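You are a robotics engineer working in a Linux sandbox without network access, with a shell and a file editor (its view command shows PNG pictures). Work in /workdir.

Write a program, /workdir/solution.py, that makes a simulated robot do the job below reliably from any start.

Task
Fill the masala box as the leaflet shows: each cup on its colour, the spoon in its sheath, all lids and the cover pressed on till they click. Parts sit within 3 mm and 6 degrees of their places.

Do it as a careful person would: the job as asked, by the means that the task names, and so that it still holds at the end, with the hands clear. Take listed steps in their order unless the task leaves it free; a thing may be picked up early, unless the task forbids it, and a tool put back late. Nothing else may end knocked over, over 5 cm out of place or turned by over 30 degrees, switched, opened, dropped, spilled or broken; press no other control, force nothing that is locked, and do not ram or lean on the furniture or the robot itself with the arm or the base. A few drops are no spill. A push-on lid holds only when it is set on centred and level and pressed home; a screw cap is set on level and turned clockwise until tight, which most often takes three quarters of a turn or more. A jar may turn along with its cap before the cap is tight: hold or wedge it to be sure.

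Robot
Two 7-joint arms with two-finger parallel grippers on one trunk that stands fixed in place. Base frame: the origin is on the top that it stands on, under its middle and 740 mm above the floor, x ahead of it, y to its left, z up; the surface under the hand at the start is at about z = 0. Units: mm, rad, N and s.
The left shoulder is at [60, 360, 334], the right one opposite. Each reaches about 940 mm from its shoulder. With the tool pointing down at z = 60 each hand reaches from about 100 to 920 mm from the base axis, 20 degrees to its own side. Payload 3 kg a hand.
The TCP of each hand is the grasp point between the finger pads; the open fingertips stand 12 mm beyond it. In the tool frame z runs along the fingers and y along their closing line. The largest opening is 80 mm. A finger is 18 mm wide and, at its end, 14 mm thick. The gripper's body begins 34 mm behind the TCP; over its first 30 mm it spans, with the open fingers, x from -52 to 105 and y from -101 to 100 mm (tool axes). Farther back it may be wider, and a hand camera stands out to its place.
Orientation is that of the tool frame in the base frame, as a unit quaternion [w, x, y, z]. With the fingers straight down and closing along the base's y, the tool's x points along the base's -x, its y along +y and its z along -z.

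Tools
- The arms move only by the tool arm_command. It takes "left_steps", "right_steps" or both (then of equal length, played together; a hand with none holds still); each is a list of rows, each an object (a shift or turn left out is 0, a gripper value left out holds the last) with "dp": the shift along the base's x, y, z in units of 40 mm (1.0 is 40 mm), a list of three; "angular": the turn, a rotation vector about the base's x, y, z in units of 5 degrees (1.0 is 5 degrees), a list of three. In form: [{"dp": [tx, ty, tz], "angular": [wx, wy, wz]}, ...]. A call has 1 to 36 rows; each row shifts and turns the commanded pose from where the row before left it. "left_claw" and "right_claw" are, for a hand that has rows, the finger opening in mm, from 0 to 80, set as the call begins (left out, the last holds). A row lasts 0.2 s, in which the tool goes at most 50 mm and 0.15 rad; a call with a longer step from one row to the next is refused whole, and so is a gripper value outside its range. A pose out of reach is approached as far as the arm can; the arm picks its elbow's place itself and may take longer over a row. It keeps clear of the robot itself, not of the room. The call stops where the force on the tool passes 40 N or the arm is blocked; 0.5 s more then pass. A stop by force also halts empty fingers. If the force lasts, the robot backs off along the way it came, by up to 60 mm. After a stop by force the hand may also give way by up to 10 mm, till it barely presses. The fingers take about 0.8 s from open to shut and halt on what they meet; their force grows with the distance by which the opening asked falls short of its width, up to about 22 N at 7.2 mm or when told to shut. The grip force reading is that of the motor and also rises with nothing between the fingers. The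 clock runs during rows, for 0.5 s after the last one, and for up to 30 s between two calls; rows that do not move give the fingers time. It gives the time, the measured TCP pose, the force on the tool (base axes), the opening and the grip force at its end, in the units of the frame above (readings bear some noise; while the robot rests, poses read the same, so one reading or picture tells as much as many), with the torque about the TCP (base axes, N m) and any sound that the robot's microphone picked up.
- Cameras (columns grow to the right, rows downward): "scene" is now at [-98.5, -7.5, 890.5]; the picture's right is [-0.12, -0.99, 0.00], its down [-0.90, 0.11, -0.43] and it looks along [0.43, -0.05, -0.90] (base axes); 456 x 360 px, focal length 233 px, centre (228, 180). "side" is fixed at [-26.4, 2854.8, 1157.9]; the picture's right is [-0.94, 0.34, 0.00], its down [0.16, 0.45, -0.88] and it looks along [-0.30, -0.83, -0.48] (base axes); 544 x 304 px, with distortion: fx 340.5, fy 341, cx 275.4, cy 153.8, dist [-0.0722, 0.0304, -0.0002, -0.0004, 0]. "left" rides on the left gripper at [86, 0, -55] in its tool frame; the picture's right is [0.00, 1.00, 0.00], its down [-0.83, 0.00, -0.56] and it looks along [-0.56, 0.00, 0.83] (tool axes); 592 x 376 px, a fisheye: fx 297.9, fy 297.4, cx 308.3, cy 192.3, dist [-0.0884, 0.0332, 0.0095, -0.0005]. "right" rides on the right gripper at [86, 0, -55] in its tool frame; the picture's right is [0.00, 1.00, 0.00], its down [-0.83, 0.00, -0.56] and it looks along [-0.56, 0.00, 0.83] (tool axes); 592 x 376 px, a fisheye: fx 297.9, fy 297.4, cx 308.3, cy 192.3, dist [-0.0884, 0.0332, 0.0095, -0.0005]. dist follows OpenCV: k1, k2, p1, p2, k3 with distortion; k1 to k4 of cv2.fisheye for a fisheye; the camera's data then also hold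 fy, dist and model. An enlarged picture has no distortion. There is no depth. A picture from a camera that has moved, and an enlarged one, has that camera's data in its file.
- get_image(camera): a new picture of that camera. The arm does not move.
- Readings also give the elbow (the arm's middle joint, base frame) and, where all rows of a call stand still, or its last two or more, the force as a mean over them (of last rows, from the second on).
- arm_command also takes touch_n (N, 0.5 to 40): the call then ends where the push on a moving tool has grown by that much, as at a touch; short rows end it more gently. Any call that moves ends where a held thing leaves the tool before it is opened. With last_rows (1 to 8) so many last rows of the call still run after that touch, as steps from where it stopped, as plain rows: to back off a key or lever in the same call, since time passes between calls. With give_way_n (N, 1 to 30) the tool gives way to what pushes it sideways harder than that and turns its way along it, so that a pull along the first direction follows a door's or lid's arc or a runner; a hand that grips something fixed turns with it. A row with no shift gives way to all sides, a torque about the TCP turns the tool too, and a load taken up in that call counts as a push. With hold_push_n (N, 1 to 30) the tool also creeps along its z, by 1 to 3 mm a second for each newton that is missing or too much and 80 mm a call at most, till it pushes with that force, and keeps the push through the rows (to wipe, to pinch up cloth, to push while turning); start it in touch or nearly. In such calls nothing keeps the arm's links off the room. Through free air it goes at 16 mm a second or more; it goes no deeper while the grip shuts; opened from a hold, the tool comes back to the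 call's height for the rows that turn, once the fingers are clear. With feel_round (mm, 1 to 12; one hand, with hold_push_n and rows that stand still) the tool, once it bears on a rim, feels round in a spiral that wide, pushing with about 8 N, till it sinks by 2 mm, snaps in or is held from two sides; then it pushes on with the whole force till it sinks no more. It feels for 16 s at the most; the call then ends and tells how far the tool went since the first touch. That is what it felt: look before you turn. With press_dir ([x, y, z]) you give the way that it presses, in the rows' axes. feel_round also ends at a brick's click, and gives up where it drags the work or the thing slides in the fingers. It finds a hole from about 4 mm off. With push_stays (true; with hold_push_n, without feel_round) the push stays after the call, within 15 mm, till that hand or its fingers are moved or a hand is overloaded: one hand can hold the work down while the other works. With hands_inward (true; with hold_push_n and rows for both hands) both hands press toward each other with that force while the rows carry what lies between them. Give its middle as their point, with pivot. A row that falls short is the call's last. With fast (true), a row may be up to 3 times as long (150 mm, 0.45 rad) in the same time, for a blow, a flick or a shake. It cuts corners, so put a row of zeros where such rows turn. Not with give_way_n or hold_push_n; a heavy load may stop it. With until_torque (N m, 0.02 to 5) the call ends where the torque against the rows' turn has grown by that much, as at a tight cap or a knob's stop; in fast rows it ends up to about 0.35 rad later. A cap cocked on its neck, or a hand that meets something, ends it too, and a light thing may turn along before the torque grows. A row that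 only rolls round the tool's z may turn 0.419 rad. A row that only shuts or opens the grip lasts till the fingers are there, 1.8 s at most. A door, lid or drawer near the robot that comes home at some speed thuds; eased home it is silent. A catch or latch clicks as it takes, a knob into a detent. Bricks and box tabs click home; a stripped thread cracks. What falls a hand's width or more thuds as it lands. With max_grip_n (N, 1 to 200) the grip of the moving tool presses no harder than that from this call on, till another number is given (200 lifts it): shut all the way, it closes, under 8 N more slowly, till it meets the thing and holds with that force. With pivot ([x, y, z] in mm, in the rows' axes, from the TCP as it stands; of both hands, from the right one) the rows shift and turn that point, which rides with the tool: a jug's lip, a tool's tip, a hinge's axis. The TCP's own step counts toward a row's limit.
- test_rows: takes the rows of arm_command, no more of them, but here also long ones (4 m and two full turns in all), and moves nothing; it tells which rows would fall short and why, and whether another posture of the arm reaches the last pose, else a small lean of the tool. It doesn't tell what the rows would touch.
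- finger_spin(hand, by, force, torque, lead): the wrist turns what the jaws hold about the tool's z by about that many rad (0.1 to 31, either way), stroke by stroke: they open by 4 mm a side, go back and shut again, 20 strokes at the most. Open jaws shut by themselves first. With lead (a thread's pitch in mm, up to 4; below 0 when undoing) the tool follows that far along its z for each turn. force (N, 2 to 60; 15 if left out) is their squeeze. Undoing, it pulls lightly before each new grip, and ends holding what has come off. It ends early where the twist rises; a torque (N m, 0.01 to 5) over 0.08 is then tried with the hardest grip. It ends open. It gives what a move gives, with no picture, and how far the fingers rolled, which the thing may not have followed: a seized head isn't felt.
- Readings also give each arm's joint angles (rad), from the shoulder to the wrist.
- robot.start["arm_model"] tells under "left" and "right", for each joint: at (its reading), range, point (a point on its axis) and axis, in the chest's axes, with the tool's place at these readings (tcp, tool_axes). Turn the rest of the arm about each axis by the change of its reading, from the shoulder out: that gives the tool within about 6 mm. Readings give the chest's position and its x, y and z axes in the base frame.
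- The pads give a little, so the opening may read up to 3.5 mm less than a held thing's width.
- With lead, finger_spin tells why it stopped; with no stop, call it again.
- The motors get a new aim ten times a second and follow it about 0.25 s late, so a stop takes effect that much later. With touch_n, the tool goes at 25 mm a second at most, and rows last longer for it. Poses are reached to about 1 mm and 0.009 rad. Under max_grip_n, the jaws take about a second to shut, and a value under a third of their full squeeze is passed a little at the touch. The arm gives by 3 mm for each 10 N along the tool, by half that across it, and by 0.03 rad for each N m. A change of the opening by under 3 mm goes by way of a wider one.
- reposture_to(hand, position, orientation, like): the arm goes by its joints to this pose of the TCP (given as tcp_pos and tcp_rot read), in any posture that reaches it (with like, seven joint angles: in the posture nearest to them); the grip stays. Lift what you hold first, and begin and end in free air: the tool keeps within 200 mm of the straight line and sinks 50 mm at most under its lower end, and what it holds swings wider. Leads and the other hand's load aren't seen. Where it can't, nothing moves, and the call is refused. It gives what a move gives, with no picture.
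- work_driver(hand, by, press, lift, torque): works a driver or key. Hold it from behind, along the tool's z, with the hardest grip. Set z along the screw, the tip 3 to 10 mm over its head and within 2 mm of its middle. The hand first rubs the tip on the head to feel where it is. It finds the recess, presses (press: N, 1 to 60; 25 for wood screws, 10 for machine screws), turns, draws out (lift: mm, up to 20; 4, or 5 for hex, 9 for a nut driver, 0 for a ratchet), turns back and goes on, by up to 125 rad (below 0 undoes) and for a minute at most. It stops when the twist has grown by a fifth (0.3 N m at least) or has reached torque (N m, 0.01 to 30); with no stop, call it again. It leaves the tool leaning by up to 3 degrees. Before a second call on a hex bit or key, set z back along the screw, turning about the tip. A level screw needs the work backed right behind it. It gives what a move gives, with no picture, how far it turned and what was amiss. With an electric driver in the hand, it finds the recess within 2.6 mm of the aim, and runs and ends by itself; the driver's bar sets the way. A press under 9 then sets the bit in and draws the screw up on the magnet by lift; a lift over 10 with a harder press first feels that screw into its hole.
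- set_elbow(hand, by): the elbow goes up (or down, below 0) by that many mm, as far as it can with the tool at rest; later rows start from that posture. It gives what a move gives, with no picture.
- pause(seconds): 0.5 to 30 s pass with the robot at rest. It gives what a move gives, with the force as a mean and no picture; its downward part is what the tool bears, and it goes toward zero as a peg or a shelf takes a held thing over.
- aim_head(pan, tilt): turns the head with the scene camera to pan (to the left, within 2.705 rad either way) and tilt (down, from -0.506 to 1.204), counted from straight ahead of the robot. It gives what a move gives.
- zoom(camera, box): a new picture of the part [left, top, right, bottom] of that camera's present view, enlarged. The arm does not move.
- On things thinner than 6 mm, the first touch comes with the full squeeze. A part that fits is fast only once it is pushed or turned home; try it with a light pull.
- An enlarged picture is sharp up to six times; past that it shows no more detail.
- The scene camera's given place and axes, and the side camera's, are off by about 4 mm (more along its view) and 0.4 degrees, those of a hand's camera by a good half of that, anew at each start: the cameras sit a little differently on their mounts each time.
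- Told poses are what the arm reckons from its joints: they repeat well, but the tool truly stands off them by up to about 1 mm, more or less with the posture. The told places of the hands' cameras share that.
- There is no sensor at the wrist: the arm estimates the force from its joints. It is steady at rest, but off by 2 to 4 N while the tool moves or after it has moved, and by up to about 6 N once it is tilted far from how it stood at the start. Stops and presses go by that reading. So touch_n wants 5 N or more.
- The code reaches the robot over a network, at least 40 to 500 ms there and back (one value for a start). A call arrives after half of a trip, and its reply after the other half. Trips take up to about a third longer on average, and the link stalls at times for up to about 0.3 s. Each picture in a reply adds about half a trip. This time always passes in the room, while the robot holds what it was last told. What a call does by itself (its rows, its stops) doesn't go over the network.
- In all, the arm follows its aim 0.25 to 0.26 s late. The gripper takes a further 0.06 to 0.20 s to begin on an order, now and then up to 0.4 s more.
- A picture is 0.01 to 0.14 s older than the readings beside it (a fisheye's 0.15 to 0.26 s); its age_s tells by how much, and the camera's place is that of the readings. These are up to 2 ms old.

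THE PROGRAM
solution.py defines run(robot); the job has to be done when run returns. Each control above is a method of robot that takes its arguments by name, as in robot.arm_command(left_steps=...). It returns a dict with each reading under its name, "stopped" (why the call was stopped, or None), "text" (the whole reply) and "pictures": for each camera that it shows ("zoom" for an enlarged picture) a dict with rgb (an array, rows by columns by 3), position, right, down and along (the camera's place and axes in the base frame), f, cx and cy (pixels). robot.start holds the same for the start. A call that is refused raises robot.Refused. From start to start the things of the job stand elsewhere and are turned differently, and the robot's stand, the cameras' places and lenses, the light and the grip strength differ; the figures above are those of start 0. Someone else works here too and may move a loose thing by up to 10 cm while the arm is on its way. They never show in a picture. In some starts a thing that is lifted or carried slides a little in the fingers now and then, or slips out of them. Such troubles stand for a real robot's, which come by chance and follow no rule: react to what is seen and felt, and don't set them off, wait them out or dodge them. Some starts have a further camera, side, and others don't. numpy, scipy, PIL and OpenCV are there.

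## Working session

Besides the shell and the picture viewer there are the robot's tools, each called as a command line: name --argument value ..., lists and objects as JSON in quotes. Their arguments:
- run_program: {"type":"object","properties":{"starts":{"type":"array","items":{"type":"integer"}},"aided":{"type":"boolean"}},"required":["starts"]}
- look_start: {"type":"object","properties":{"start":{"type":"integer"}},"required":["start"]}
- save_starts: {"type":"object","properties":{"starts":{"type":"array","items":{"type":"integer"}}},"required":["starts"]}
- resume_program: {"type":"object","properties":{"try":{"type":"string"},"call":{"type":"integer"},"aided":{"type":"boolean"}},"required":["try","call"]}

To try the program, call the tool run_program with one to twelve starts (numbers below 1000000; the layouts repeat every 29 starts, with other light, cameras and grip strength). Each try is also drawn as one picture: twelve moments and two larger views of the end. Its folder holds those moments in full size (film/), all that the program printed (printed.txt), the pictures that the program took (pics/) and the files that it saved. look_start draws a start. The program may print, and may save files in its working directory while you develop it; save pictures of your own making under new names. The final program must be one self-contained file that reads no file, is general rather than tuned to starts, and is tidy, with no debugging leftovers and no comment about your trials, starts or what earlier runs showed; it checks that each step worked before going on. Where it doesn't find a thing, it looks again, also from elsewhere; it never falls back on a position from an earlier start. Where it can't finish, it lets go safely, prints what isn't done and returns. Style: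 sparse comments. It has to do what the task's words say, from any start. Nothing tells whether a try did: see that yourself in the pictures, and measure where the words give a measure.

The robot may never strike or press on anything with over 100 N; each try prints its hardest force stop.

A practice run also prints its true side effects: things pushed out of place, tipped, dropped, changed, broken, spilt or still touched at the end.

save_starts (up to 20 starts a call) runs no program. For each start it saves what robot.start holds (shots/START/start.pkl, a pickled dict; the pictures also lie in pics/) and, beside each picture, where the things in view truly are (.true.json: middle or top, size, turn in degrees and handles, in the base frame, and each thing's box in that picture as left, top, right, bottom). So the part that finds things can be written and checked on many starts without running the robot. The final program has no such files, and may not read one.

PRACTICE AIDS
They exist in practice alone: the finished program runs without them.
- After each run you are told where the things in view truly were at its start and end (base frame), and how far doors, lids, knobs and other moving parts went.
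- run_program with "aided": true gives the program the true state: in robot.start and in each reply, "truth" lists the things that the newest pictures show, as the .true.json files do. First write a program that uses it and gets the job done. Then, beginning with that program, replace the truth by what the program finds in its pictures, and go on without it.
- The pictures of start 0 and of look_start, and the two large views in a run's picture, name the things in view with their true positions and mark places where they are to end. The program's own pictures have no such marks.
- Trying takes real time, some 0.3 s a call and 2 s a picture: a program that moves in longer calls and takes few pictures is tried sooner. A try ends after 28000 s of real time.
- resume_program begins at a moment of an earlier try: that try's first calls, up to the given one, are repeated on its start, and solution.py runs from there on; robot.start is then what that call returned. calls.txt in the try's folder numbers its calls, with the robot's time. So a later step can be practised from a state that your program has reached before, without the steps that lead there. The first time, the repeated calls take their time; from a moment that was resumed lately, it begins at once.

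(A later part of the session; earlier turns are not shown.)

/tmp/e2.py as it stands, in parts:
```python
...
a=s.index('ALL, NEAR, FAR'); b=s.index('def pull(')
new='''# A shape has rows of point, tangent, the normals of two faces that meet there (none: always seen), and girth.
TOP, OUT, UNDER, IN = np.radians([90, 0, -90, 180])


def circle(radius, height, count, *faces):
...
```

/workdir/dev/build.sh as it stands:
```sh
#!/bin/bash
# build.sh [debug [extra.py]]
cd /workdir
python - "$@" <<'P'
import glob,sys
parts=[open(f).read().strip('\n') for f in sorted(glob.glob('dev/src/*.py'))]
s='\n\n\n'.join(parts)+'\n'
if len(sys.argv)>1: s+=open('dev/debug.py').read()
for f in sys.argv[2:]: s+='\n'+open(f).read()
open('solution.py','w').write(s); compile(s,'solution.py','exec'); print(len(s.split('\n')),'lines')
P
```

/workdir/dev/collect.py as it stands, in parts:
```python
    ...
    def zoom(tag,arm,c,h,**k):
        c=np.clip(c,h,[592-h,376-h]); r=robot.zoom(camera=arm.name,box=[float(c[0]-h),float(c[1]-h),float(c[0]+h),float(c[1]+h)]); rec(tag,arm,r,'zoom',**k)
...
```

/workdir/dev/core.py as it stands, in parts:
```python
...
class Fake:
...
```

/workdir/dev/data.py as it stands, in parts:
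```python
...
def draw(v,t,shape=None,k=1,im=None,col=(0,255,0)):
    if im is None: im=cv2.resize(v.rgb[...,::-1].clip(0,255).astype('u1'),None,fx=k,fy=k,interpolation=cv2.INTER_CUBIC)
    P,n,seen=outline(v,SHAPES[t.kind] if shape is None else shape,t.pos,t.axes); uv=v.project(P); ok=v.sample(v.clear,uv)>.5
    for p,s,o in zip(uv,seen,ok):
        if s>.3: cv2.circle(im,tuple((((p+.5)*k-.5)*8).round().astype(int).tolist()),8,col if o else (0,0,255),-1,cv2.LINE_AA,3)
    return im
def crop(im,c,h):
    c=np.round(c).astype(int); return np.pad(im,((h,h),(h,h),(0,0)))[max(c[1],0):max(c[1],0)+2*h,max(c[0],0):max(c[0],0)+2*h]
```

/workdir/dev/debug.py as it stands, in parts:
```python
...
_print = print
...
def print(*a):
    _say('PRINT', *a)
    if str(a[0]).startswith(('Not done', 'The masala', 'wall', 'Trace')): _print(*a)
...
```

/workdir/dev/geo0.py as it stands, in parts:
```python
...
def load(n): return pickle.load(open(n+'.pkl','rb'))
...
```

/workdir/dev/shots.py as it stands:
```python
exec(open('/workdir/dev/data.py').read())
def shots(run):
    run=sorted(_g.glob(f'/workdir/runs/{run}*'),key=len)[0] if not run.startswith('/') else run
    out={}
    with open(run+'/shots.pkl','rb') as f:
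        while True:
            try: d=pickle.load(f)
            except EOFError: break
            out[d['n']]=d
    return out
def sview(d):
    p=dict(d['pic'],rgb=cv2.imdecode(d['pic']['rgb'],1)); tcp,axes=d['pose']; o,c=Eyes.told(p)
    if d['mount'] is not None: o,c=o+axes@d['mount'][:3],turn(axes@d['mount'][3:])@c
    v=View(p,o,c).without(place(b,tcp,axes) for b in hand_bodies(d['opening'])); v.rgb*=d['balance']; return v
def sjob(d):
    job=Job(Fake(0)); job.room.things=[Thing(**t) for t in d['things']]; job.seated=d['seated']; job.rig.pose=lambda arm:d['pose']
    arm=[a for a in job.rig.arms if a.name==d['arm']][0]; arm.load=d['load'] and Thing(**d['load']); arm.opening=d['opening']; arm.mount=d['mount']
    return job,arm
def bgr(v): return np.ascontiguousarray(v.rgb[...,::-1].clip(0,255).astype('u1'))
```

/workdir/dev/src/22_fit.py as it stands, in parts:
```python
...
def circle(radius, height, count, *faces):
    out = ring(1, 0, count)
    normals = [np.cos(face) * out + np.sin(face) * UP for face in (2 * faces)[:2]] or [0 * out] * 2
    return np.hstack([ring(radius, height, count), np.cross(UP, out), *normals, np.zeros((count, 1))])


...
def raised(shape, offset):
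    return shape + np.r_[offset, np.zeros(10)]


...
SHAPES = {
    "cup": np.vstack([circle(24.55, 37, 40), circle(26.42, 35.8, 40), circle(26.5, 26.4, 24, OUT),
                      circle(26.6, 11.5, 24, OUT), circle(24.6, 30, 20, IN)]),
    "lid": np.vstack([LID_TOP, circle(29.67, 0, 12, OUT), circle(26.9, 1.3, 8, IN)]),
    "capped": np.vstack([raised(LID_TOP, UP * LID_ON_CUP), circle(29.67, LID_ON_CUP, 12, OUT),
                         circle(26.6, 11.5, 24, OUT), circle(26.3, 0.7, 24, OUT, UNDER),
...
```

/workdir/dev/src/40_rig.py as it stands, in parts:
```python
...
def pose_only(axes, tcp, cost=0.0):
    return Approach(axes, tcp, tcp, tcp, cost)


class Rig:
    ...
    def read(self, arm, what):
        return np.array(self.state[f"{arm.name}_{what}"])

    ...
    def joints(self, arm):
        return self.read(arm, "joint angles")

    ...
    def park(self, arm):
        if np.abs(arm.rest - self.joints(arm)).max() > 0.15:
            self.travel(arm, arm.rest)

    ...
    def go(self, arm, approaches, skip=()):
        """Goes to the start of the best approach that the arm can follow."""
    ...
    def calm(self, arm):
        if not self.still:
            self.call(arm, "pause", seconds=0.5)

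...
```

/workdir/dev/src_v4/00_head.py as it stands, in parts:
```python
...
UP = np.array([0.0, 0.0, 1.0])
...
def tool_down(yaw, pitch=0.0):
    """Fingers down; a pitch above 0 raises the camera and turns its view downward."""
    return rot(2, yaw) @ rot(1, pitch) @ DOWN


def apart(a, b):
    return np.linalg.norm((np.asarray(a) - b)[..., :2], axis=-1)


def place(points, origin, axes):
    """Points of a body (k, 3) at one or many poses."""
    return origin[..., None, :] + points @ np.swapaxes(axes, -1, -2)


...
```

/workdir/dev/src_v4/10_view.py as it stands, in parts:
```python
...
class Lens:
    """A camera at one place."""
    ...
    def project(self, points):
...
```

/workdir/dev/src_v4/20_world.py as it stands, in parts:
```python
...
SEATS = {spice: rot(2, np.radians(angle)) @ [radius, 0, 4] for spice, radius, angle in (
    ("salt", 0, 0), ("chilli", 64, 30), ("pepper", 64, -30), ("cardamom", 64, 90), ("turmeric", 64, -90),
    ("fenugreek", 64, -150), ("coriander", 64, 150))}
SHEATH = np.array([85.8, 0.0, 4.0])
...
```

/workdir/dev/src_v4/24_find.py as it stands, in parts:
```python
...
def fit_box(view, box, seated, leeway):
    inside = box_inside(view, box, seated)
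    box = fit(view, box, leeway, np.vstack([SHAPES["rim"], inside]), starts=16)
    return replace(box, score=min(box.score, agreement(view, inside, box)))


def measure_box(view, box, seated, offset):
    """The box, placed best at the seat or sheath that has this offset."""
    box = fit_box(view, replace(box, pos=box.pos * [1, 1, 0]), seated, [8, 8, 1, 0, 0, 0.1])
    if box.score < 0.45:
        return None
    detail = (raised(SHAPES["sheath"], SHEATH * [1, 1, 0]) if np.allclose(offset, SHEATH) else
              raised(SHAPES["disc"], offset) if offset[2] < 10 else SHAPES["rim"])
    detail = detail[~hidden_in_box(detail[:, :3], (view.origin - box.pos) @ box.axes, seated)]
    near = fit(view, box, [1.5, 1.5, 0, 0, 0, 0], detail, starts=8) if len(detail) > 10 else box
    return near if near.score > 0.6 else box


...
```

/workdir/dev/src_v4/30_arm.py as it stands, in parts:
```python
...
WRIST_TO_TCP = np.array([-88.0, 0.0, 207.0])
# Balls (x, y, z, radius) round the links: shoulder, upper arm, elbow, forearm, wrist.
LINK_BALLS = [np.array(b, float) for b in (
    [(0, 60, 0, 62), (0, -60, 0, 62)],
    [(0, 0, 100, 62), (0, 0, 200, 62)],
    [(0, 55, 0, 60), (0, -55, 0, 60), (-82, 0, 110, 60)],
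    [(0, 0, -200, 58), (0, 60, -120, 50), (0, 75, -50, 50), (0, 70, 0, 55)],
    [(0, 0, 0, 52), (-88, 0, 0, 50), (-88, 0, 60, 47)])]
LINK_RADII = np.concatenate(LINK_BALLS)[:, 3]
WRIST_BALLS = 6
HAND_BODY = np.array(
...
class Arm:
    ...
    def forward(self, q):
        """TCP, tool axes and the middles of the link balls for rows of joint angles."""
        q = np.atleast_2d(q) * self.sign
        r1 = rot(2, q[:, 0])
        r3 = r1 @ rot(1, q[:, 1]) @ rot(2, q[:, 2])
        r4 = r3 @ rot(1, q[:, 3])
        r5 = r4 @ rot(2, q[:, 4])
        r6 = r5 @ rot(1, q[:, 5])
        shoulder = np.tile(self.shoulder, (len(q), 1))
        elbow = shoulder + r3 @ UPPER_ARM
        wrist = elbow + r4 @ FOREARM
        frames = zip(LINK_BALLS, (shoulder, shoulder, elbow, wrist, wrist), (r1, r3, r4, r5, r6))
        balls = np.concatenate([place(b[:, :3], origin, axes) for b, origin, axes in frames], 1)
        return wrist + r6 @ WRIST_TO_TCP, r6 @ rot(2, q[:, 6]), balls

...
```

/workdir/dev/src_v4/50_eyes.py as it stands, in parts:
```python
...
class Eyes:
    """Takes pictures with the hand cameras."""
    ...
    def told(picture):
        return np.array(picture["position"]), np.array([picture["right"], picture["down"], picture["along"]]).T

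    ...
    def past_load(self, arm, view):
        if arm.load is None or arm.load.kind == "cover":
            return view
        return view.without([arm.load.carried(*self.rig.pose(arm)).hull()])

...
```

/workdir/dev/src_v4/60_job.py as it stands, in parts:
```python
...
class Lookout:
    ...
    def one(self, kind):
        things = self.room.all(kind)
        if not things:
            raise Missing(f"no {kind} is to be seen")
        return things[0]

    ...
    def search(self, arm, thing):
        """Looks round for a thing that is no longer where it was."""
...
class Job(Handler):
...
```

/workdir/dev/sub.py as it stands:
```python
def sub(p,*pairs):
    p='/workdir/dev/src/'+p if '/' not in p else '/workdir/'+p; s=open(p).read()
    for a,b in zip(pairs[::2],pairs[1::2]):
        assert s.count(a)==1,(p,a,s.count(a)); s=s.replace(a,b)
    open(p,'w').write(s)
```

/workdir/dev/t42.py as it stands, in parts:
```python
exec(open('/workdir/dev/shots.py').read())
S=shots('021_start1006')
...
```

View /workdir/dev/a.png

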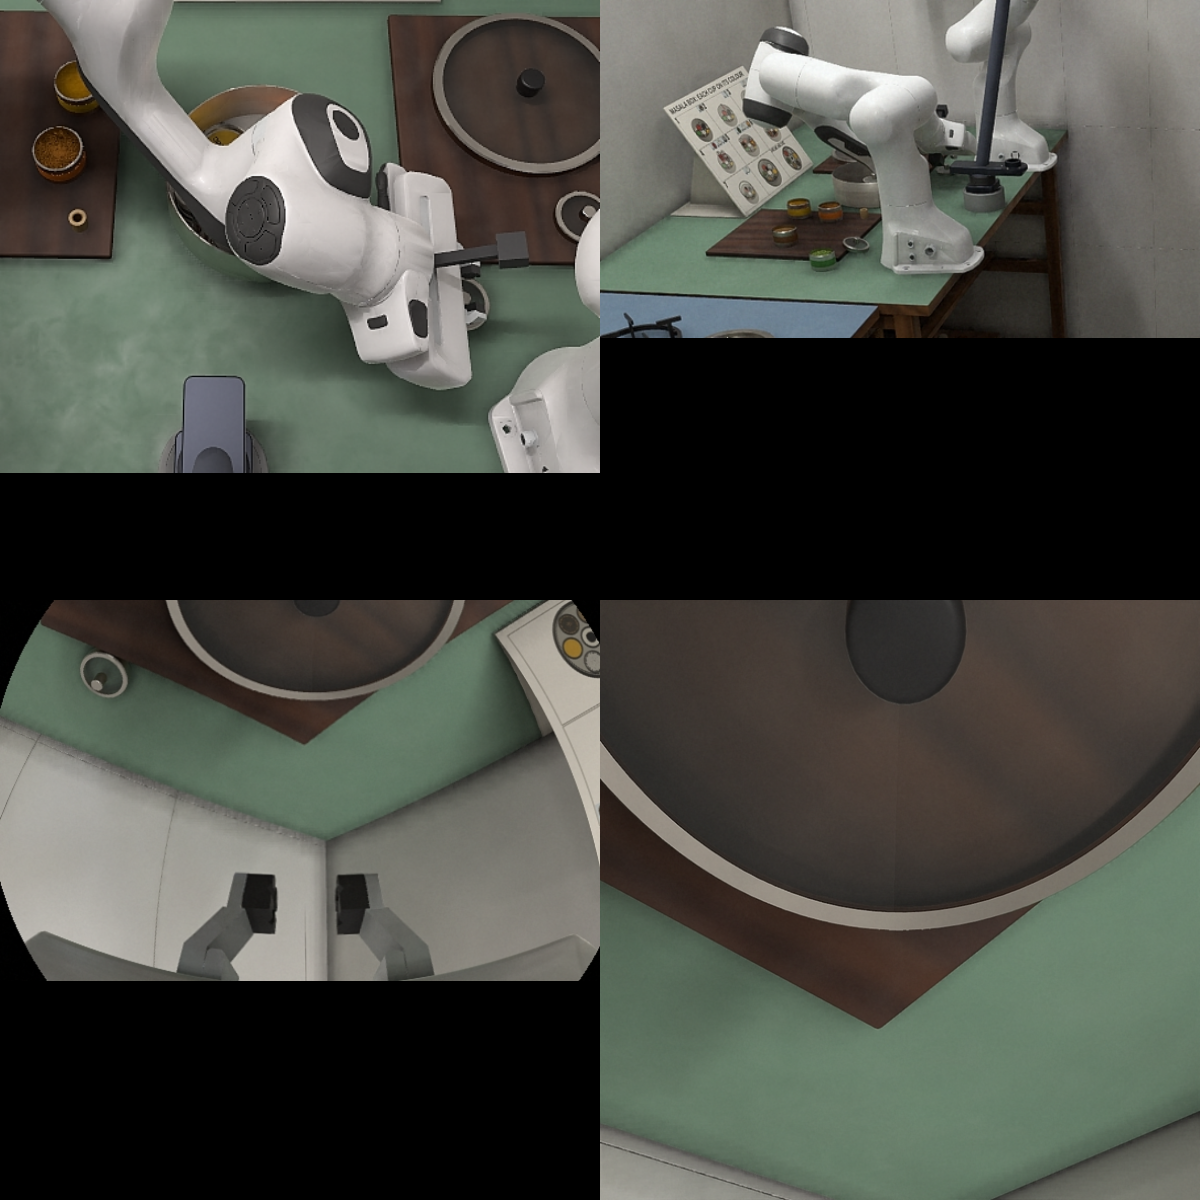

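```bash
cd /workdir; cat > dev/t43.py <<'P'
exec(open('/workdir/dev/core.py').read())
import json
job=Job(Fake(0))
ims=[]
def over(pic,qs,K=3):
    L=Lens(pic,*Eyes.told(pic)); im=cv2.resize(pic['rgb'][...,::-1],None,fx=K,fy=K,interpolation=cv2.INTER_CUBIC)
    for arm,q in zip(job.rig.arms,qs):
        for k,(b,r) in enumerate(zip(arm.forward(q)[2][0],LINK_RADII)):
            uv=L.project(b)*K; rr=r/((b-L.origin)@L.axes[:,2])*L.focal[0]*K
            cv2.circle(im,tuple(uv.astype(int).tolist()),int(rr),(0,0,255) if k in (8,9,10) else (0,200,0),1,cv2.LINE_AA)
    return im
for s in (0,5):
    st=Fake(s).start
    ims.append(over(st['pictures']['scene'],[st['left_joint angles'],st['right_joint angles']],2))
cv2.imwrite('/workdir/dev/a.png',np.vstack(ims))
P
python dev/t43.py; ls runs/023_start1006/pics | head
```

```text
276_zoom.json
276_zoom.png
277_zoom.json
277_zoom.png
280_right.json
280_right.png
281_zoom.json
281_zoom.png
```

View /workdir/dev/a.png

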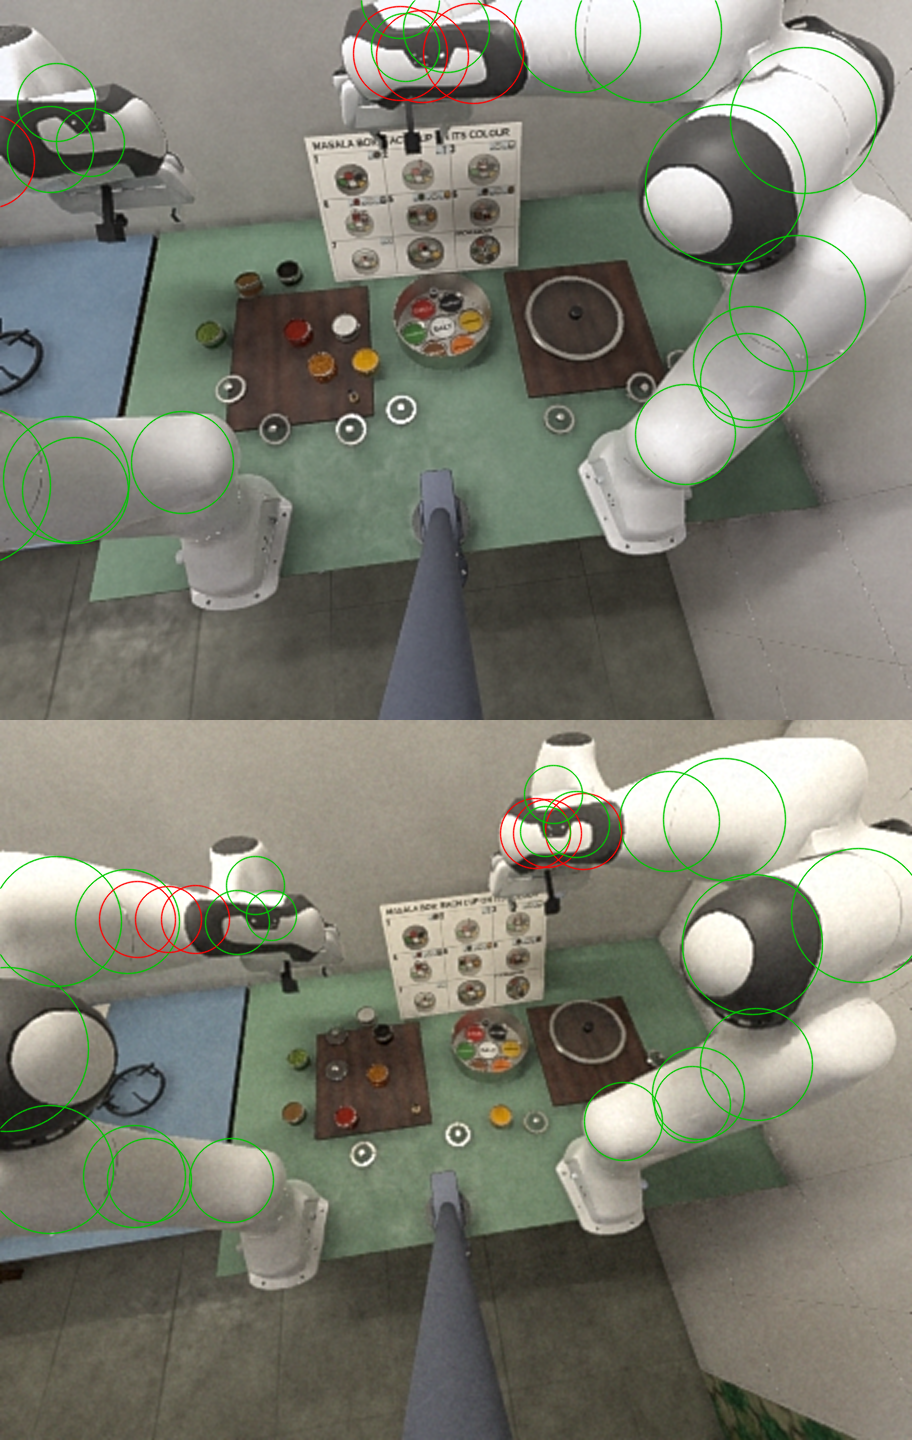

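```bash
cd /workdir; cat runs/023_start1006/pics/276_zoom.json | head -c 600; cat > dev/t44.py <<'P'
exec(open('/workdir/dev/core.py').read())
import json
job=Job(Fake(0)); print([a.sign for a in job.rig.arms])
qs=[[0.126, 1.354, 1.091, 2.053, -2.669, 0.489, -1.744],[-0.536, -0.744, 0.0, 2.257, 0.0, 1.627, -0.538]]
rows=[]
for flip in (1,-1):
  LINK_BALLS[3][:,1]=np.abs(LINK_BALLS[3][:,1])*flip; ims=[]
  for f in ('276','277'):
    pic=json.load(open(f'/workdir/runs/023_start1006/pics/{f}_zoom.json')); im=cv2.imread(f'/workdir/runs/023_start1006/pics/{f}_zoom.png'); pic['rgb']=im
    L=Lens(pic,*Eyes.told(pic))
    for arm,q in zip(job.rig.arms,qs):
        for k,(b,r) in enumerate(zip(arm.forward(q)[2][0],LINK_RADII)):
            uv=L.project(b); rr=r/((b-L.origin)@L.axes[:,2])*L.focal[0]
            cv2.circle(im,tuple(uv.astype(int).tolist()),int(rr),(0,0,255) if k in (8,9,10) else (0,200,0),1,cv2.LINE_AA)
    ims.append(cv2.resize(im,(int(im.shape[1]*450/im.shape[0]),450)))
  rows.append(np.hstack(ims))
cv2.imwrite('/workdir/dev/a.png',np.vstack(rows))
P
python dev/t44.py
```

```text
{"position": [-97.4, 1.3, 891.3], "right": [0.0203, -0.9998, 0.0], "down": [-0.8961, -0.0182, -0.4436], "along": [0.4435, 0.009, -0.8962], "f": 682.7, "cx": 160.0, "cy": 120.0, "age_s": 0.086}[array([-1.,  1., -1.,  1., -1.,  1., -1.]), array([1., 1., 1., 1., 1., 1., 1.])]
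```

View /workdir/dev/a.png

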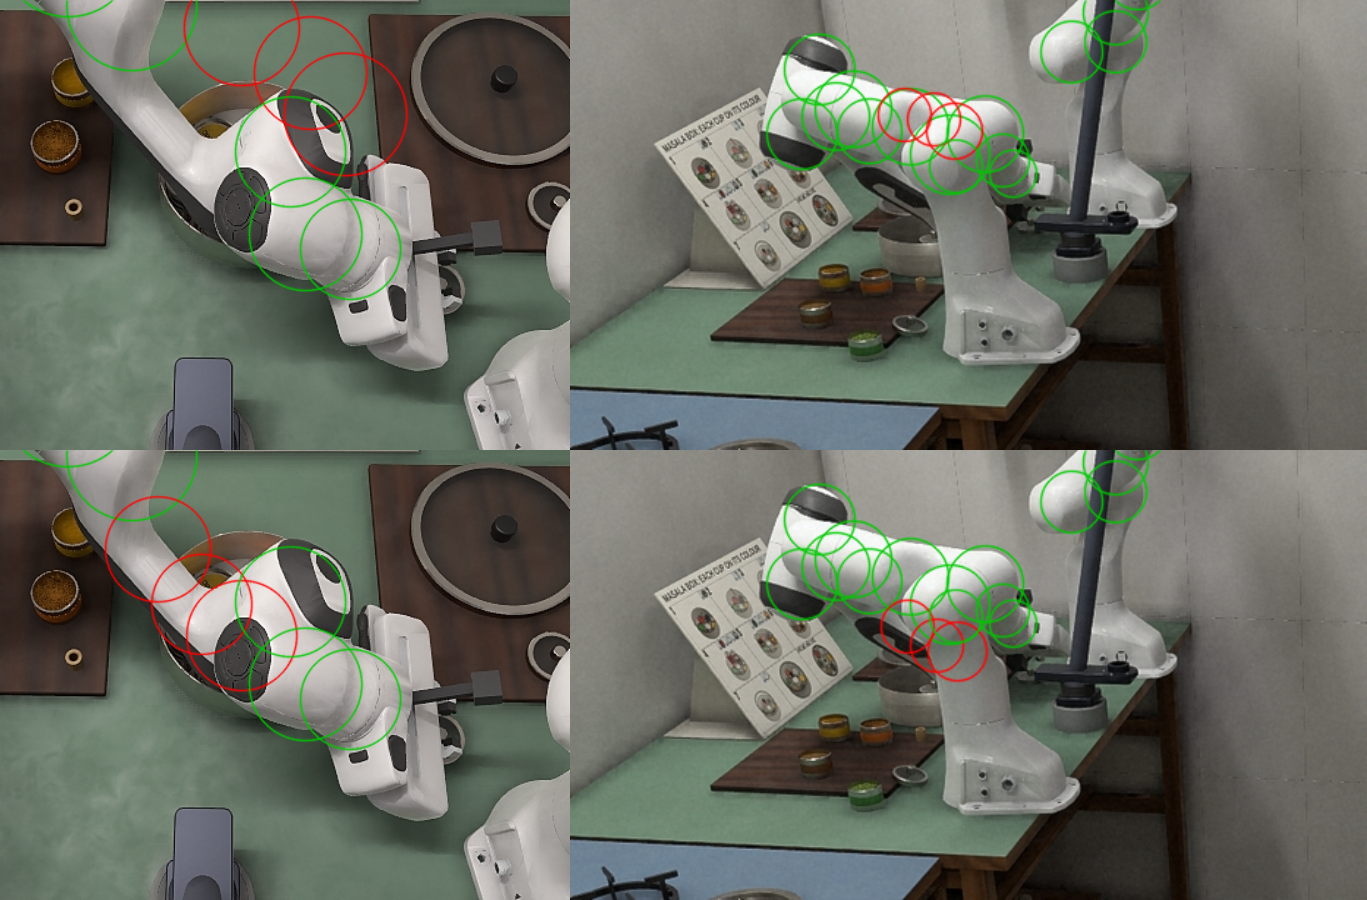

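```bash
cd /workdir; cat > dev/probe3.py <<'P'
def run(robot):
    job=Job(robot); rig=job.rig; out=[]
    for arm,s in zip(rig.arms,(1,-1)):
        rig.park(arm)
    robot.aim_head(pan=0,tilt=0.9)
    for arm,s in zip(rig.arms,(1,-1)):
        for k,(tcp,ax) in enumerate((([450,0,250],tool_down(0)),([450,0,300],tool_down(-s*1.2,-0.8)),([420,s*100,300],tool_down(s*1.0,0.6)))):
            rig.go(arm,[pose_only(ax,np.array(tcp,float))]); rig.calm(arm)
            pics=[robot.get_image(camera='scene')['pictures']['scene']]
            L=Lens(pics[0],*Eyes.told(pics[0])); uv=L.project(arm.forward(rig.joints(arm))[2][0][-4])
            c=np.clip(uv,[100,100],[355,259])
            pics.append(robot.zoom(camera='scene',box=[*(c-100).tolist(),*(c+100).tolist()])['pictures']['zoom'])
            try: pics.append(robot.zoom(camera='side',box=[110,0,230,120])['pictures']['zoom'])
            except Exception as e: _print(e)
            out.append((arm.name,rig.joints(arm),pics))
    _pk.dump(out,open('arms.pkl','wb'))
P
dev/build.sh debug dev/probe3.py
```

```text
1786 lines
```

resume_program --try "021_start1006" --call 3

```text
start 1006: the program crashed; ended at 5 s after 0 calls; force stops 0; side effects: none; picture: runs/024_start1006/film.png
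truly, at the start (base frame, mm): masala box middle [294.0, -45.0, 33.0], turned 42.0 degrees; salt cup middle [494.0, 169.0, 31.0], turned -173.0 degrees; turmeric cup middle [408.0, 155.0, 31.0], turned -90.0 degrees; pepper cup middle [534.0, 434.0, 19.0], turned -50.0 degrees; chilli cup middle [238.0, 226.0, 31.0], turned -45.0 degrees; cardamom cup middle [238.0, 434.0, 19.0], turned 176.0 degrees; coriander cup middle [365.0, 333.0, 31.0], turned -69.0 degrees; fenugreek cup middle [324.0, 170.0, 31.0], turned -105.0 degrees; cup lid middle [375.0, 443.0, 12.0], turned -38.0 degrees; cup lid middle [412.0, 246.0, 24.0], turned 175.0 degrees; cup lid middle [203.0, 326.0, 20.0], turned -87.0 degrees; cup lid middle [494.0, 273.0, 24.0], turned 0.0 degrees; cup lid middle [174.0, -249.0, 12.0], turned 7.0 degrees; cup lid middle [265.0, -385.0, 24.0], turned 104.0 degrees; cup lid middle [300.0, -522.0, 12.0], turned 74.0 degrees; window cover middle [418.0, -345.0, 30.0], turned -90.0 degrees
truly, at the end (base frame, mm): masala box middle [294.0, -45.0, 33.0], turned 42.0 degrees; salt cup middle [494.0, 169.0, 31.0], turned -173.0 degrees; turmeric cup middle [408.0, 155.0, 31.0], turned -90.0 degrees; pepper cup middle [534.0, 434.0, 19.0], turned -50.0 degrees; chilli cup middle [238.0, 226.0, 31.0], turned -45.0 degrees; cardamom cup middle [238.0, 434.0, 19.0], turned 176.0 degrees; coriander cup middle [365.0, 333.0, 31.0], turned -69.0 degrees; fenugreek cup middle [324.0, 170.0, 31.0], turned -105.0 degrees; spice spoon middle [252.0, 145.0, 41.0], turned -90.0 degrees; cup lid middle [375.0, 443.0, 12.0], turned -38.0 degrees; cup lid middle [412.0, 246.0, 24.0], turned 175.0 degrees; cup lid middle [203.0, 326.0, 20.0], turned -87.0 degrees; cup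 lid middle [494.0, 273.0, 24.0], turned 0.0 degrees; cup lid middle [174.0, -249.0, 12.0], turned 7.0 degrees; cup lid middle [265.0, -385.0, 24.0], turned 104.0 degrees; cup lid middle [300.0, -522.0, 12.0], turned 74.0 degrees
Traceback (most recent call last):
  File "solution.py", line 1771, in run
    job=Job(robot); rig=job.rig; out=[]
  File "solution.py", line 1762, in _init2
    def _init2(self, robot): _init(self, robot); _LOG['job'] = self
                             ~~~~~^^^^^^^^^^^^^
  File "solution.py", line 1210, in __init__
    self.eyes = Eyes(self.rig)
                ~~~~^^^^^^^^^^
  File "solution.py", line 1074, in __init__
    picture, (tcp, axes) = rig.state["pictures"][arm.name], rig.pose(arm)
                           ~~~~~~~~~~~~~~~~~~~~~^^^^^^^^^^
KeyError: 'left'
```

```bash
cd /workdir; sed -i 's/job=Job(robot); rig=job.rig; out=\[\]/rig=Rig(robot,Room()); out=[]/' dev/probe3.py; dev/build.sh debug dev/probe3.py
```

```text
1786 lines
```

resume_program --try "021_start1006" --call 3

```text
start 1006: the program ran to its end; ended at 48 s after 33 calls; force stops 0; side effects: none; picture: runs/025_start1006/film.png
truly, at the start (base frame, mm): masala box middle [294.0, -45.0, 33.0], turned 42.0 degrees; salt cup middle [494.0, 169.0, 31.0], turned -173.0 degrees; turmeric cup middle [408.0, 155.0, 31.0], turned -90.0 degrees; pepper cup middle [534.0, 434.0, 19.0], turned -50.0 degrees; chilli cup middle [238.0, 226.0, 31.0], turned -45.0 degrees; cardamom cup middle [238.0, 434.0, 19.0], turned 176.0 degrees; coriander cup middle [365.0, 333.0, 31.0], turned -69.0 degrees; fenugreek cup middle [324.0, 170.0, 31.0], turned -105.0 degrees; cup lid middle [375.0, 443.0, 12.0], turned -38.0 degrees; cup lid middle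 [412.0, 246.0, 24.0], turned 175.0 degrees; cup lid middle [203.0, 326.0, 20.0], turned -87.0 degrees; cup lid middle [494.0, 273.0, 24.0], turned 0.0 degrees; cup lid middle [174.0, -249.0, 12.0], turned 7.0 degrees; cup lid middle [265.0, -385.0, 24.0], turned 104.0 degrees; cup lid middle [300.0, -522.0, 12.0], turned 74.0 degrees; window cover middle [418.0, -345.0, 30.0], turned -90.0 degrees
truly, at the end (base frame, mm): masala box middle [294.0, -45.0, 33.0], turned 42.0 degrees; salt cup middle [494.0, 169.0, 31.0], turned -173.0 degrees; turmeric cup middle [408.0, 155.0, 31.0], turned -90.0 degrees; pepper cup middle [534.0, 434.0, 19.0], turned -50.0 degrees; chilli cup middle [238.0, 226.0, 31.0], turned -45.0 degrees; cardamom cup middle [238.0, 434.0, 19.0], turned 176.0 degrees; coriander cup middle [365.0, 333.0, 31.0], turned -69.0 degrees; fenugreek cup middle [324.0, 170.0, 31.0], turned -105.0 degrees; spice spoon middle [252.0, 145.0, 41.0], turned -90.0 degrees; cup lid middle [375.0, 443.0, 12.0], turned -38.0 degrees; cup lid middle [412.0, 246.0, 24.0], turned 175.0 degrees; cup lid middle [203.0, 326.0, 20.0], turned -87.0 degrees; cup lid middle [494.0, 273.0, 24.0], turned 0.0 degrees; cup lid middle [174.0, -249.0, 12.0], turned 7.0 degrees; cup lid middle [265.0, -385.0, 24.0], turned 104.0 degrees; cup lid middle [300.0, -522.0, 12.0], turned 74.0 degrees
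```

```bash
cd /workdir; cp dev/good_021.py solution.py; cat > dev/t45.py <<'P'
exec(open('/workdir/dev/core.py').read())
job=Job(Fake(0)); rows=[]
B0=LINK_BALLS[3].copy()
for name,q,pics in pickle.load(open('/workdir/runs/025_start1006/arms.pkl','rb')):
    arm=job.rig.arms[name=='right']; pic=pics[1]; L=Lens(pic,*Eyes.told(pic)); im=np.ascontiguousarray(pic['rgb'][...,::-1]); K=450/im.shape[0]; im=cv2.resize(im,None,fx=K,fy=K,interpolation=cv2.INTER_CUBIC)
    for flip,col in ((1,(0,0,255)),(-1,(255,0,0))):
        LINK_BALLS[3][:,1]=B0[:,1]*flip
        for k,(b,r) in enumerate(zip(arm.forward(q)[2][0],LINK_RADII)):
            uv=L.project(b)*K; rr=r/((b-L.origin)@L.axes[:,2])*L.focal[0]*K
            cv2.circle(im,tuple(uv.astype(int).tolist()),int(rr),col if k in (8,9,10) else (0,200,0),1,cv2.LINE_AA)
    rows.append(im[:,:600])
cv2.imwrite('/workdir/dev/a.png',np.vstack([np.hstack(rows[:3]),np.hstack(rows[3:])]))
P
python dev/t45.py
```

```text
(no output)
```

View /workdir/dev/a.png

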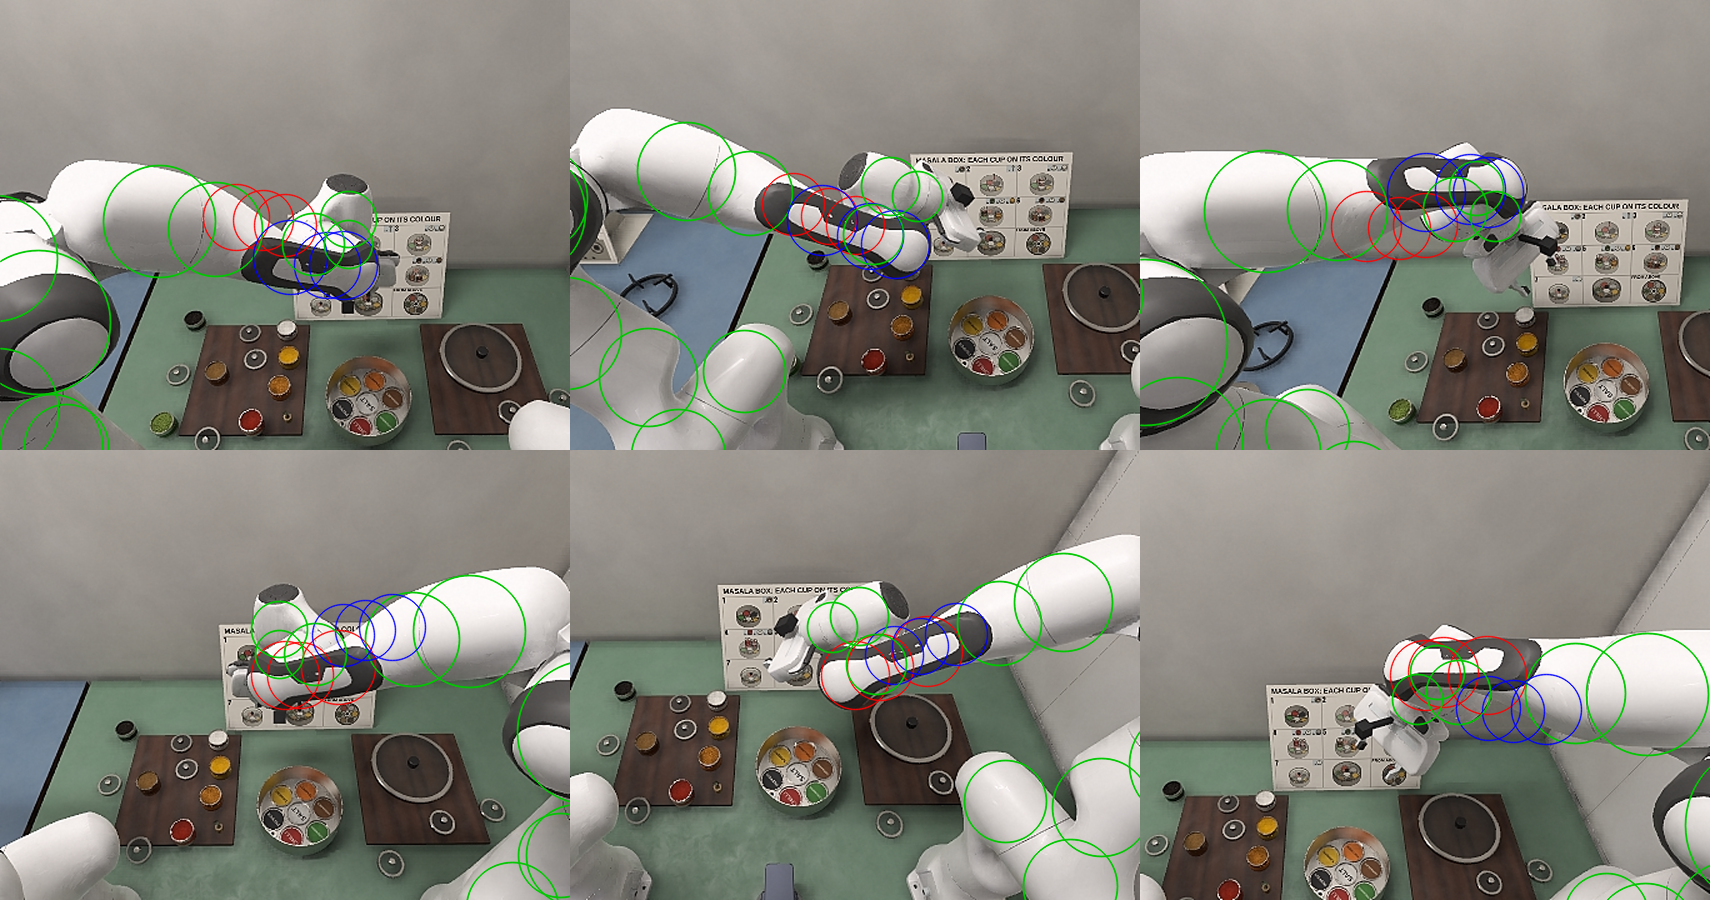

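```bash
cd /workdir; python - <<'P'
import sys; sys.path.insert(0,'dev')
from sub import sub
sub('30_arm.py','''# Balls (x, y, z, radius) round the links: shoulder, upper arm, elbow, forearm, wrist.''','''# Balls (x, y, z, radius) round the right arm's shoulder, upper arm, elbow, forearm and wrist; the left is its mirror image.''',
'[(0, 0, 100, 62), (0, 0, 200, 62)],','[(0, 0, 100, 62), (0, 0, 200, 62), (10, 0, 270, 55)],',
'(0, -55, 0, 60), (-82, 0, 110, 60)]','(0, -55, 0, 60), (-72, 0, 40, 55), (-82, 0, 110, 60)]',
'(-88, 0, 0, 50), (-88, 0, 60, 47)])]','(-88, 0, -30, 42), (-88, 0, 0, 50), (-88, 0, 60, 47)])]',
'WRIST_BALLS = 6','WRIST_BALLS = 7',
'place(b[:, :3], origin, axes)','place(b[:, :3] * [1, self.sign[0], 1], origin, axes)')
P
python - <<'P'
import re,glob,numpy as np
R={}
for f in glob.glob('/workdir/runs/01[679]*/log.txt')+glob.glob('/workdir/runs/020*/log.txt'):
    sp='spoon'
    for l in open(f):
        m=re.search(r'fill \((\w+)\)',l)
        if m: sp=m.group(1)
        if 'press_on' in l and '<box' in l: sp='cover'
        m=re.search(r'measure -> <box.*s(0\.\d+)>  err \[(.*?)\]',l)
        if m: R.setdefault(sp,[]).append([*np.array(m.group(2).split(),float)[:2],float(m.group(1))])
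for k,r in R.items():
    r=np.array(r); e=np.hypot(r[:,0],r[:,1]); print(k,len(r),'mean',r.mean(0).round(2),'rms %.2f'%np.sqrt((e**2).mean()),np.sort(e)[-6:].round(1))
P
```

```text
spoon 43 mean [0.02 0.2  0.69] rms 1.02 [1.5 1.5 1.5 1.7 1.8 1.9]
salt 46 mean [0.01 0.5  0.68] rms 1.78 [2.5 2.5 2.6 2.6 2.8 3.1]
chilli 40 mean [-0.04 -0.03  0.88] rms 1.12 [1.6 1.6 1.7 1.8 1.8 2.1]
pepper 38 mean [-0.08  0.14  0.88] rms 0.96 [1.3 1.5 1.7 1.8 1.9 2.1]
cardamom 37 mean [-0.06  0.04  0.86] rms 1.02 [1.4 1.5 1.5 1.5 1.7 1.9]
turmeric 32 mean [-0.1   0.15  0.87] rms 0.99 [1.3 1.5 1.5 1.5 1.7 1.7]
fenugreek 30 mean [0.08 0.1  0.88] rms 0.87 [1.1 1.2 1.3 1.4 1.4 1.6]
coriander 27 mean [0.09 0.16 0.86] rms 1.00 [1.2 1.3 1.3 1.3 1.5 1.8]
cover 27 mean [0.1  0.06 0.66] rms 0.95 [1.2 1.2 1.4 1.5 1.9 2.2]
```

```bash
cd /workdir; cat > dev/t46.py <<'P'
exec(open('/workdir/dev/shots.py').read())
import re
R={}; ims=[]
for run in sorted(_g.glob('/workdir/runs/01[69]_*')+_g.glob('/workdir/runs/020_*')):
    S=shots(run); sp='spoon'
    for l in open(run+'/log.txt'):
        m=re.search(r'fill \((\w+)\)',l)
        if m: sp=m.group(1)
        if 'measure -> <box' in l and sp in ('salt','chilli') and 'err' in l:
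            n=int(l[1:].split()[0]); d=S[n]; job,arm=sjob(d); v=job.eyes.past_load(arm,sview(d)); box=job.one('box')
            T=np.array([u['centre'] for u in d['truth'] if u['name']=='masala box'][0],float)
            b=fit_box(v,replace(box,pos=box.pos*[1,1,0]),job.seated,[8,8,1,0,0,0.1]); near=measure_box(v,box,job.seated,SEATS[sp])
            R.setdefault(sp,[]).append([*(b.pos-T)[:2],*(near.pos-T)[:2],near.score])
            if sp=='salt' and len(ims)<6 and apart(near.pos,T)>2.2: ims.append(crop(draw(v,near,raised(SHAPES['disc'],SEATS[sp]),2),v.project(near.pos)*2,190))
for k,r in R.items():
    r=np.array(r); print(k,len(r),'whole rms %.2f near rms %.2f'%(np.sqrt((r[:,:2]**2).sum(1).mean()),np.sqrt((r[:,2:4]**2).sum(1).mean())),np.sort(np.hypot(*r[:,:2].T))[-4:], 'diff',np.sort(np.hypot(*(r[:,:2]-r[:,2:4]).T))[::4])
cv2.imwrite('/workdir/dev/a.png',np.vstack([np.hstack(ims[:3]),np.hstack(ims[3:6])]))
P
python dev/t46.py
```

```text
salt 34 whole rms 0.88 near rms 1.75 [1.3  1.41 1.5  2.01] diff [0.01 0.21 0.79 1.42 1.55 1.73 1.81 1.87 2.12]
chilli 28 whole rms 1.13 near rms 1.16 [1.59 1.7  1.98 1.99] diff [0.05 0.12 0.15 0.17 0.19 0.2  0.29]
```

View /workdir/dev/a.png

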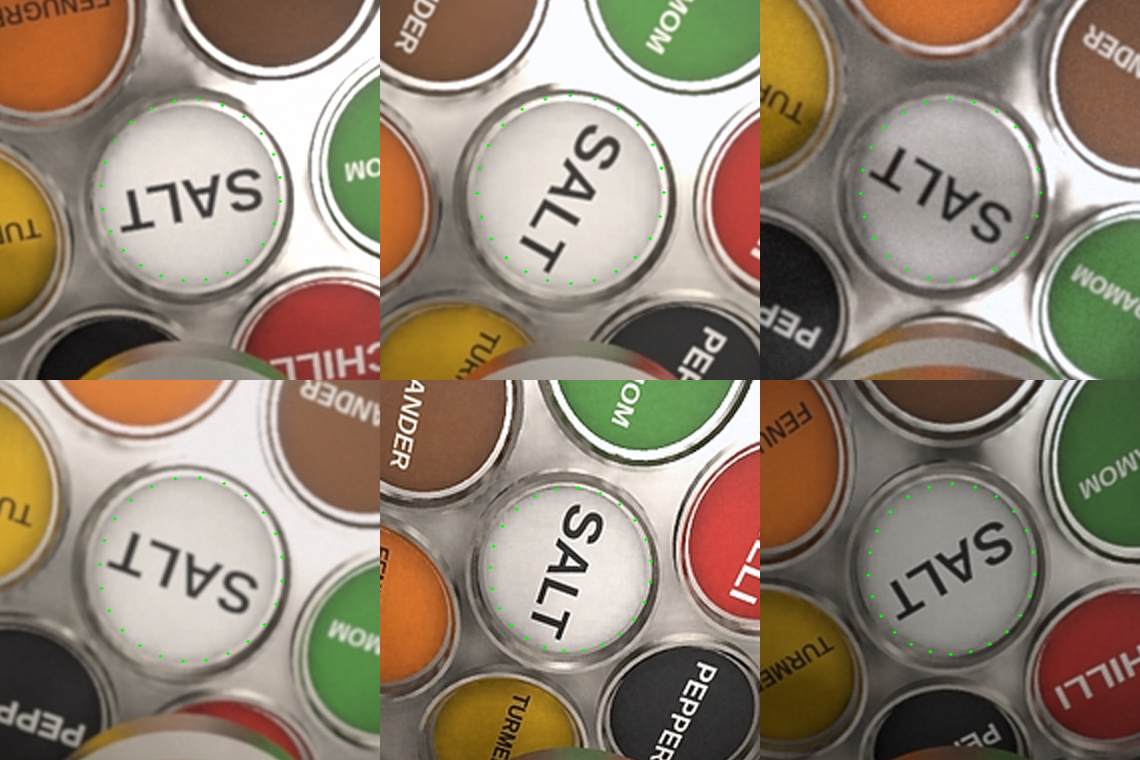

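```bash
cd /workdir; cat > dev/t46.py <<'P'
exec(open('/workdir/dev/shots.py').read())
import re
R={}
for run in sorted(_g.glob('/workdir/runs/01[69]_*')):
    S=shots(run); sp='spoon'
    for l in open(run+'/log.txt'):
        m=re.search(r'fill \((\w+)\)',l)
        if m: sp=m.group(1)
        if 'press_on' in l and '<box' in l: sp='cover'
        if 'measure -> <box' in l and sp not in ('salt','chilli') and 'err' in l:
            n=int(l[1:].split()[0]); d=S[n]; job,arm=sjob(d); v=job.eyes.past_load(arm,sview(d)); box=job.one('box')
            T=np.array([u['centre'] for u in d['truth'] if u['name']=='masala box'][0],float); off={'spoon':SHEATH,'cover':57*UP,**SEATS}[sp]
            b=fit_box(v,replace(box,pos=box.pos*[1,1,0]),job.seated,[8,8,1,0,0,0.1]); near=measure_box(v,box,job.seated,off)
            R.setdefault(sp,[]).append([*(b.pos-T)[:2],*(near.pos-T)[:2],near.score])
for k,r in R.items():
    r=np.array(r); print(k,len(r),'whole rms %.2f near rms %.2f'%(np.sqrt((r[:,:2]**2).sum(1).mean()),np.sqrt((r[:,2:4]**2).sum(1).mean())),np.sort(np.hypot(*r[:,:2].T))[-3:], 'diff',np.sort(np.hypot(*(r[:,:2]-r[:,2:4]).T))[::-3])
P
python dev/t46.py
```

```text
spoon 22 whole rms 0.87 near rms 0.82 [1.39 1.5  1.54] diff [0.86 0.67 0.6  0.55 0.06 0.03 0.01 0.  ]
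pepper 20 whole rms 0.93 near rms 0.87 [1.26 1.64 1.68] diff [0.59 0.37 0.35 0.3  0.25 0.17 0.15]
cardamom 20 whole rms 1.04 near rms 1.03 [1.6  1.65 1.74] diff [0.64 0.46 0.36 0.31 0.23 0.14 0.07]
turmeric 20 whole rms 1.11 near rms 1.08 [1.71 1.97 2.01] diff [0.51 0.38 0.36 0.32 0.24 0.2  0.12]
fenugreek 18 whole rms 0.99 near rms 0.84 [1.62 1.64 1.89] diff [0.61 0.52 0.41 0.39 0.31 0.26]
coriander 16 whole rms 1.05 near rms 0.99 [1.33 1.5  1.93] diff [0.79 0.48 0.45 0.33 0.23 0.09]
cover 16 whole rms 1.07 near rms 1.09 [1.49 1.87 2.22] diff [0.13 0.07 0.03 0.01 0.   0.  ]
```

```bash
cd /workdir; python - <<'P'
import sys; sys.path.insert(0,'dev')
from sub import sub
sub('24_find.py','''    detail = (raised(SHAPES["sheath"], SHEATH * [1, 1, 0]) if np.allclose(offset, SHEATH) else
              raised(SHAPES["disc"], offset) if offset[2] < 10 else SHAPES["rim"])
''','''    if not offset[:2].any():
        return box
    detail = raised(SHAPES["sheath"], SHEATH * [1, 1, 0]) if offset is SHEATH else raised(SHAPES["disc"], offset)
''')
P
ls -d runs/01[3-9]* runs/021* | cut -c6-8 | sort | uniq -c; grep -E "slipped" runs/01[3-9]*/log.txt runs/02[01]*/log.txt | cut -c1-200; for f in $(grep -l slipped runs/01[3-9]*/log.txt); do echo $f $(grep -E "Not done|is filled" $f | cut -c1-100); done
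```

```text
     12 014
     10 016
     12 017
     12 019
     12 021
runs/014_start22/log.txt:[390 656] PRINT fenugreek cup capped and seated: the capped slipped out of the left hand
runs/014_start22/log.txt:[548 946] PRINT cover pressed on: the cover slipped out of the right hand
runs/014_start4/log.txt:[407 697] PRINT coriander cup capped and seated: the capped slipped out of the left hand
runs/016_start5/log.txt:[175 260] PRINT chilli cup capped and seated: the lid slipped out of the right hand
runs/019_start26/log.txt:[502 898] PRINT cover pressed on: the cover slipped out of the right hand
runs/019_start294/log.txt:[202 295] PRINT pepper cup capped and seated: the lid slipped out of the left hand
runs/019_start294/log.txt:[501 748] PRINT cover pressed on: the cover slipped out of the right hand
runs/020_start410/log.txt:[251 413] PRINT the lid slipped out of the left hand
runs/014_start22/log.txt [603 1036] PRINT The masala box is filled and closed.
runs/014_start4/log.txt [893 1580] PRINT Not done: coriander cup capped and seated; cover pressed on
runs/016_start5/log.txt [476 724] PRINT The masala box is filled and closed.
runs/019_start26/log.txt [556 996] PRINT The masala box is filled and closed.
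runs/019_start294/log.txt [554 834] PRINT The masala box is filled and closed.
```

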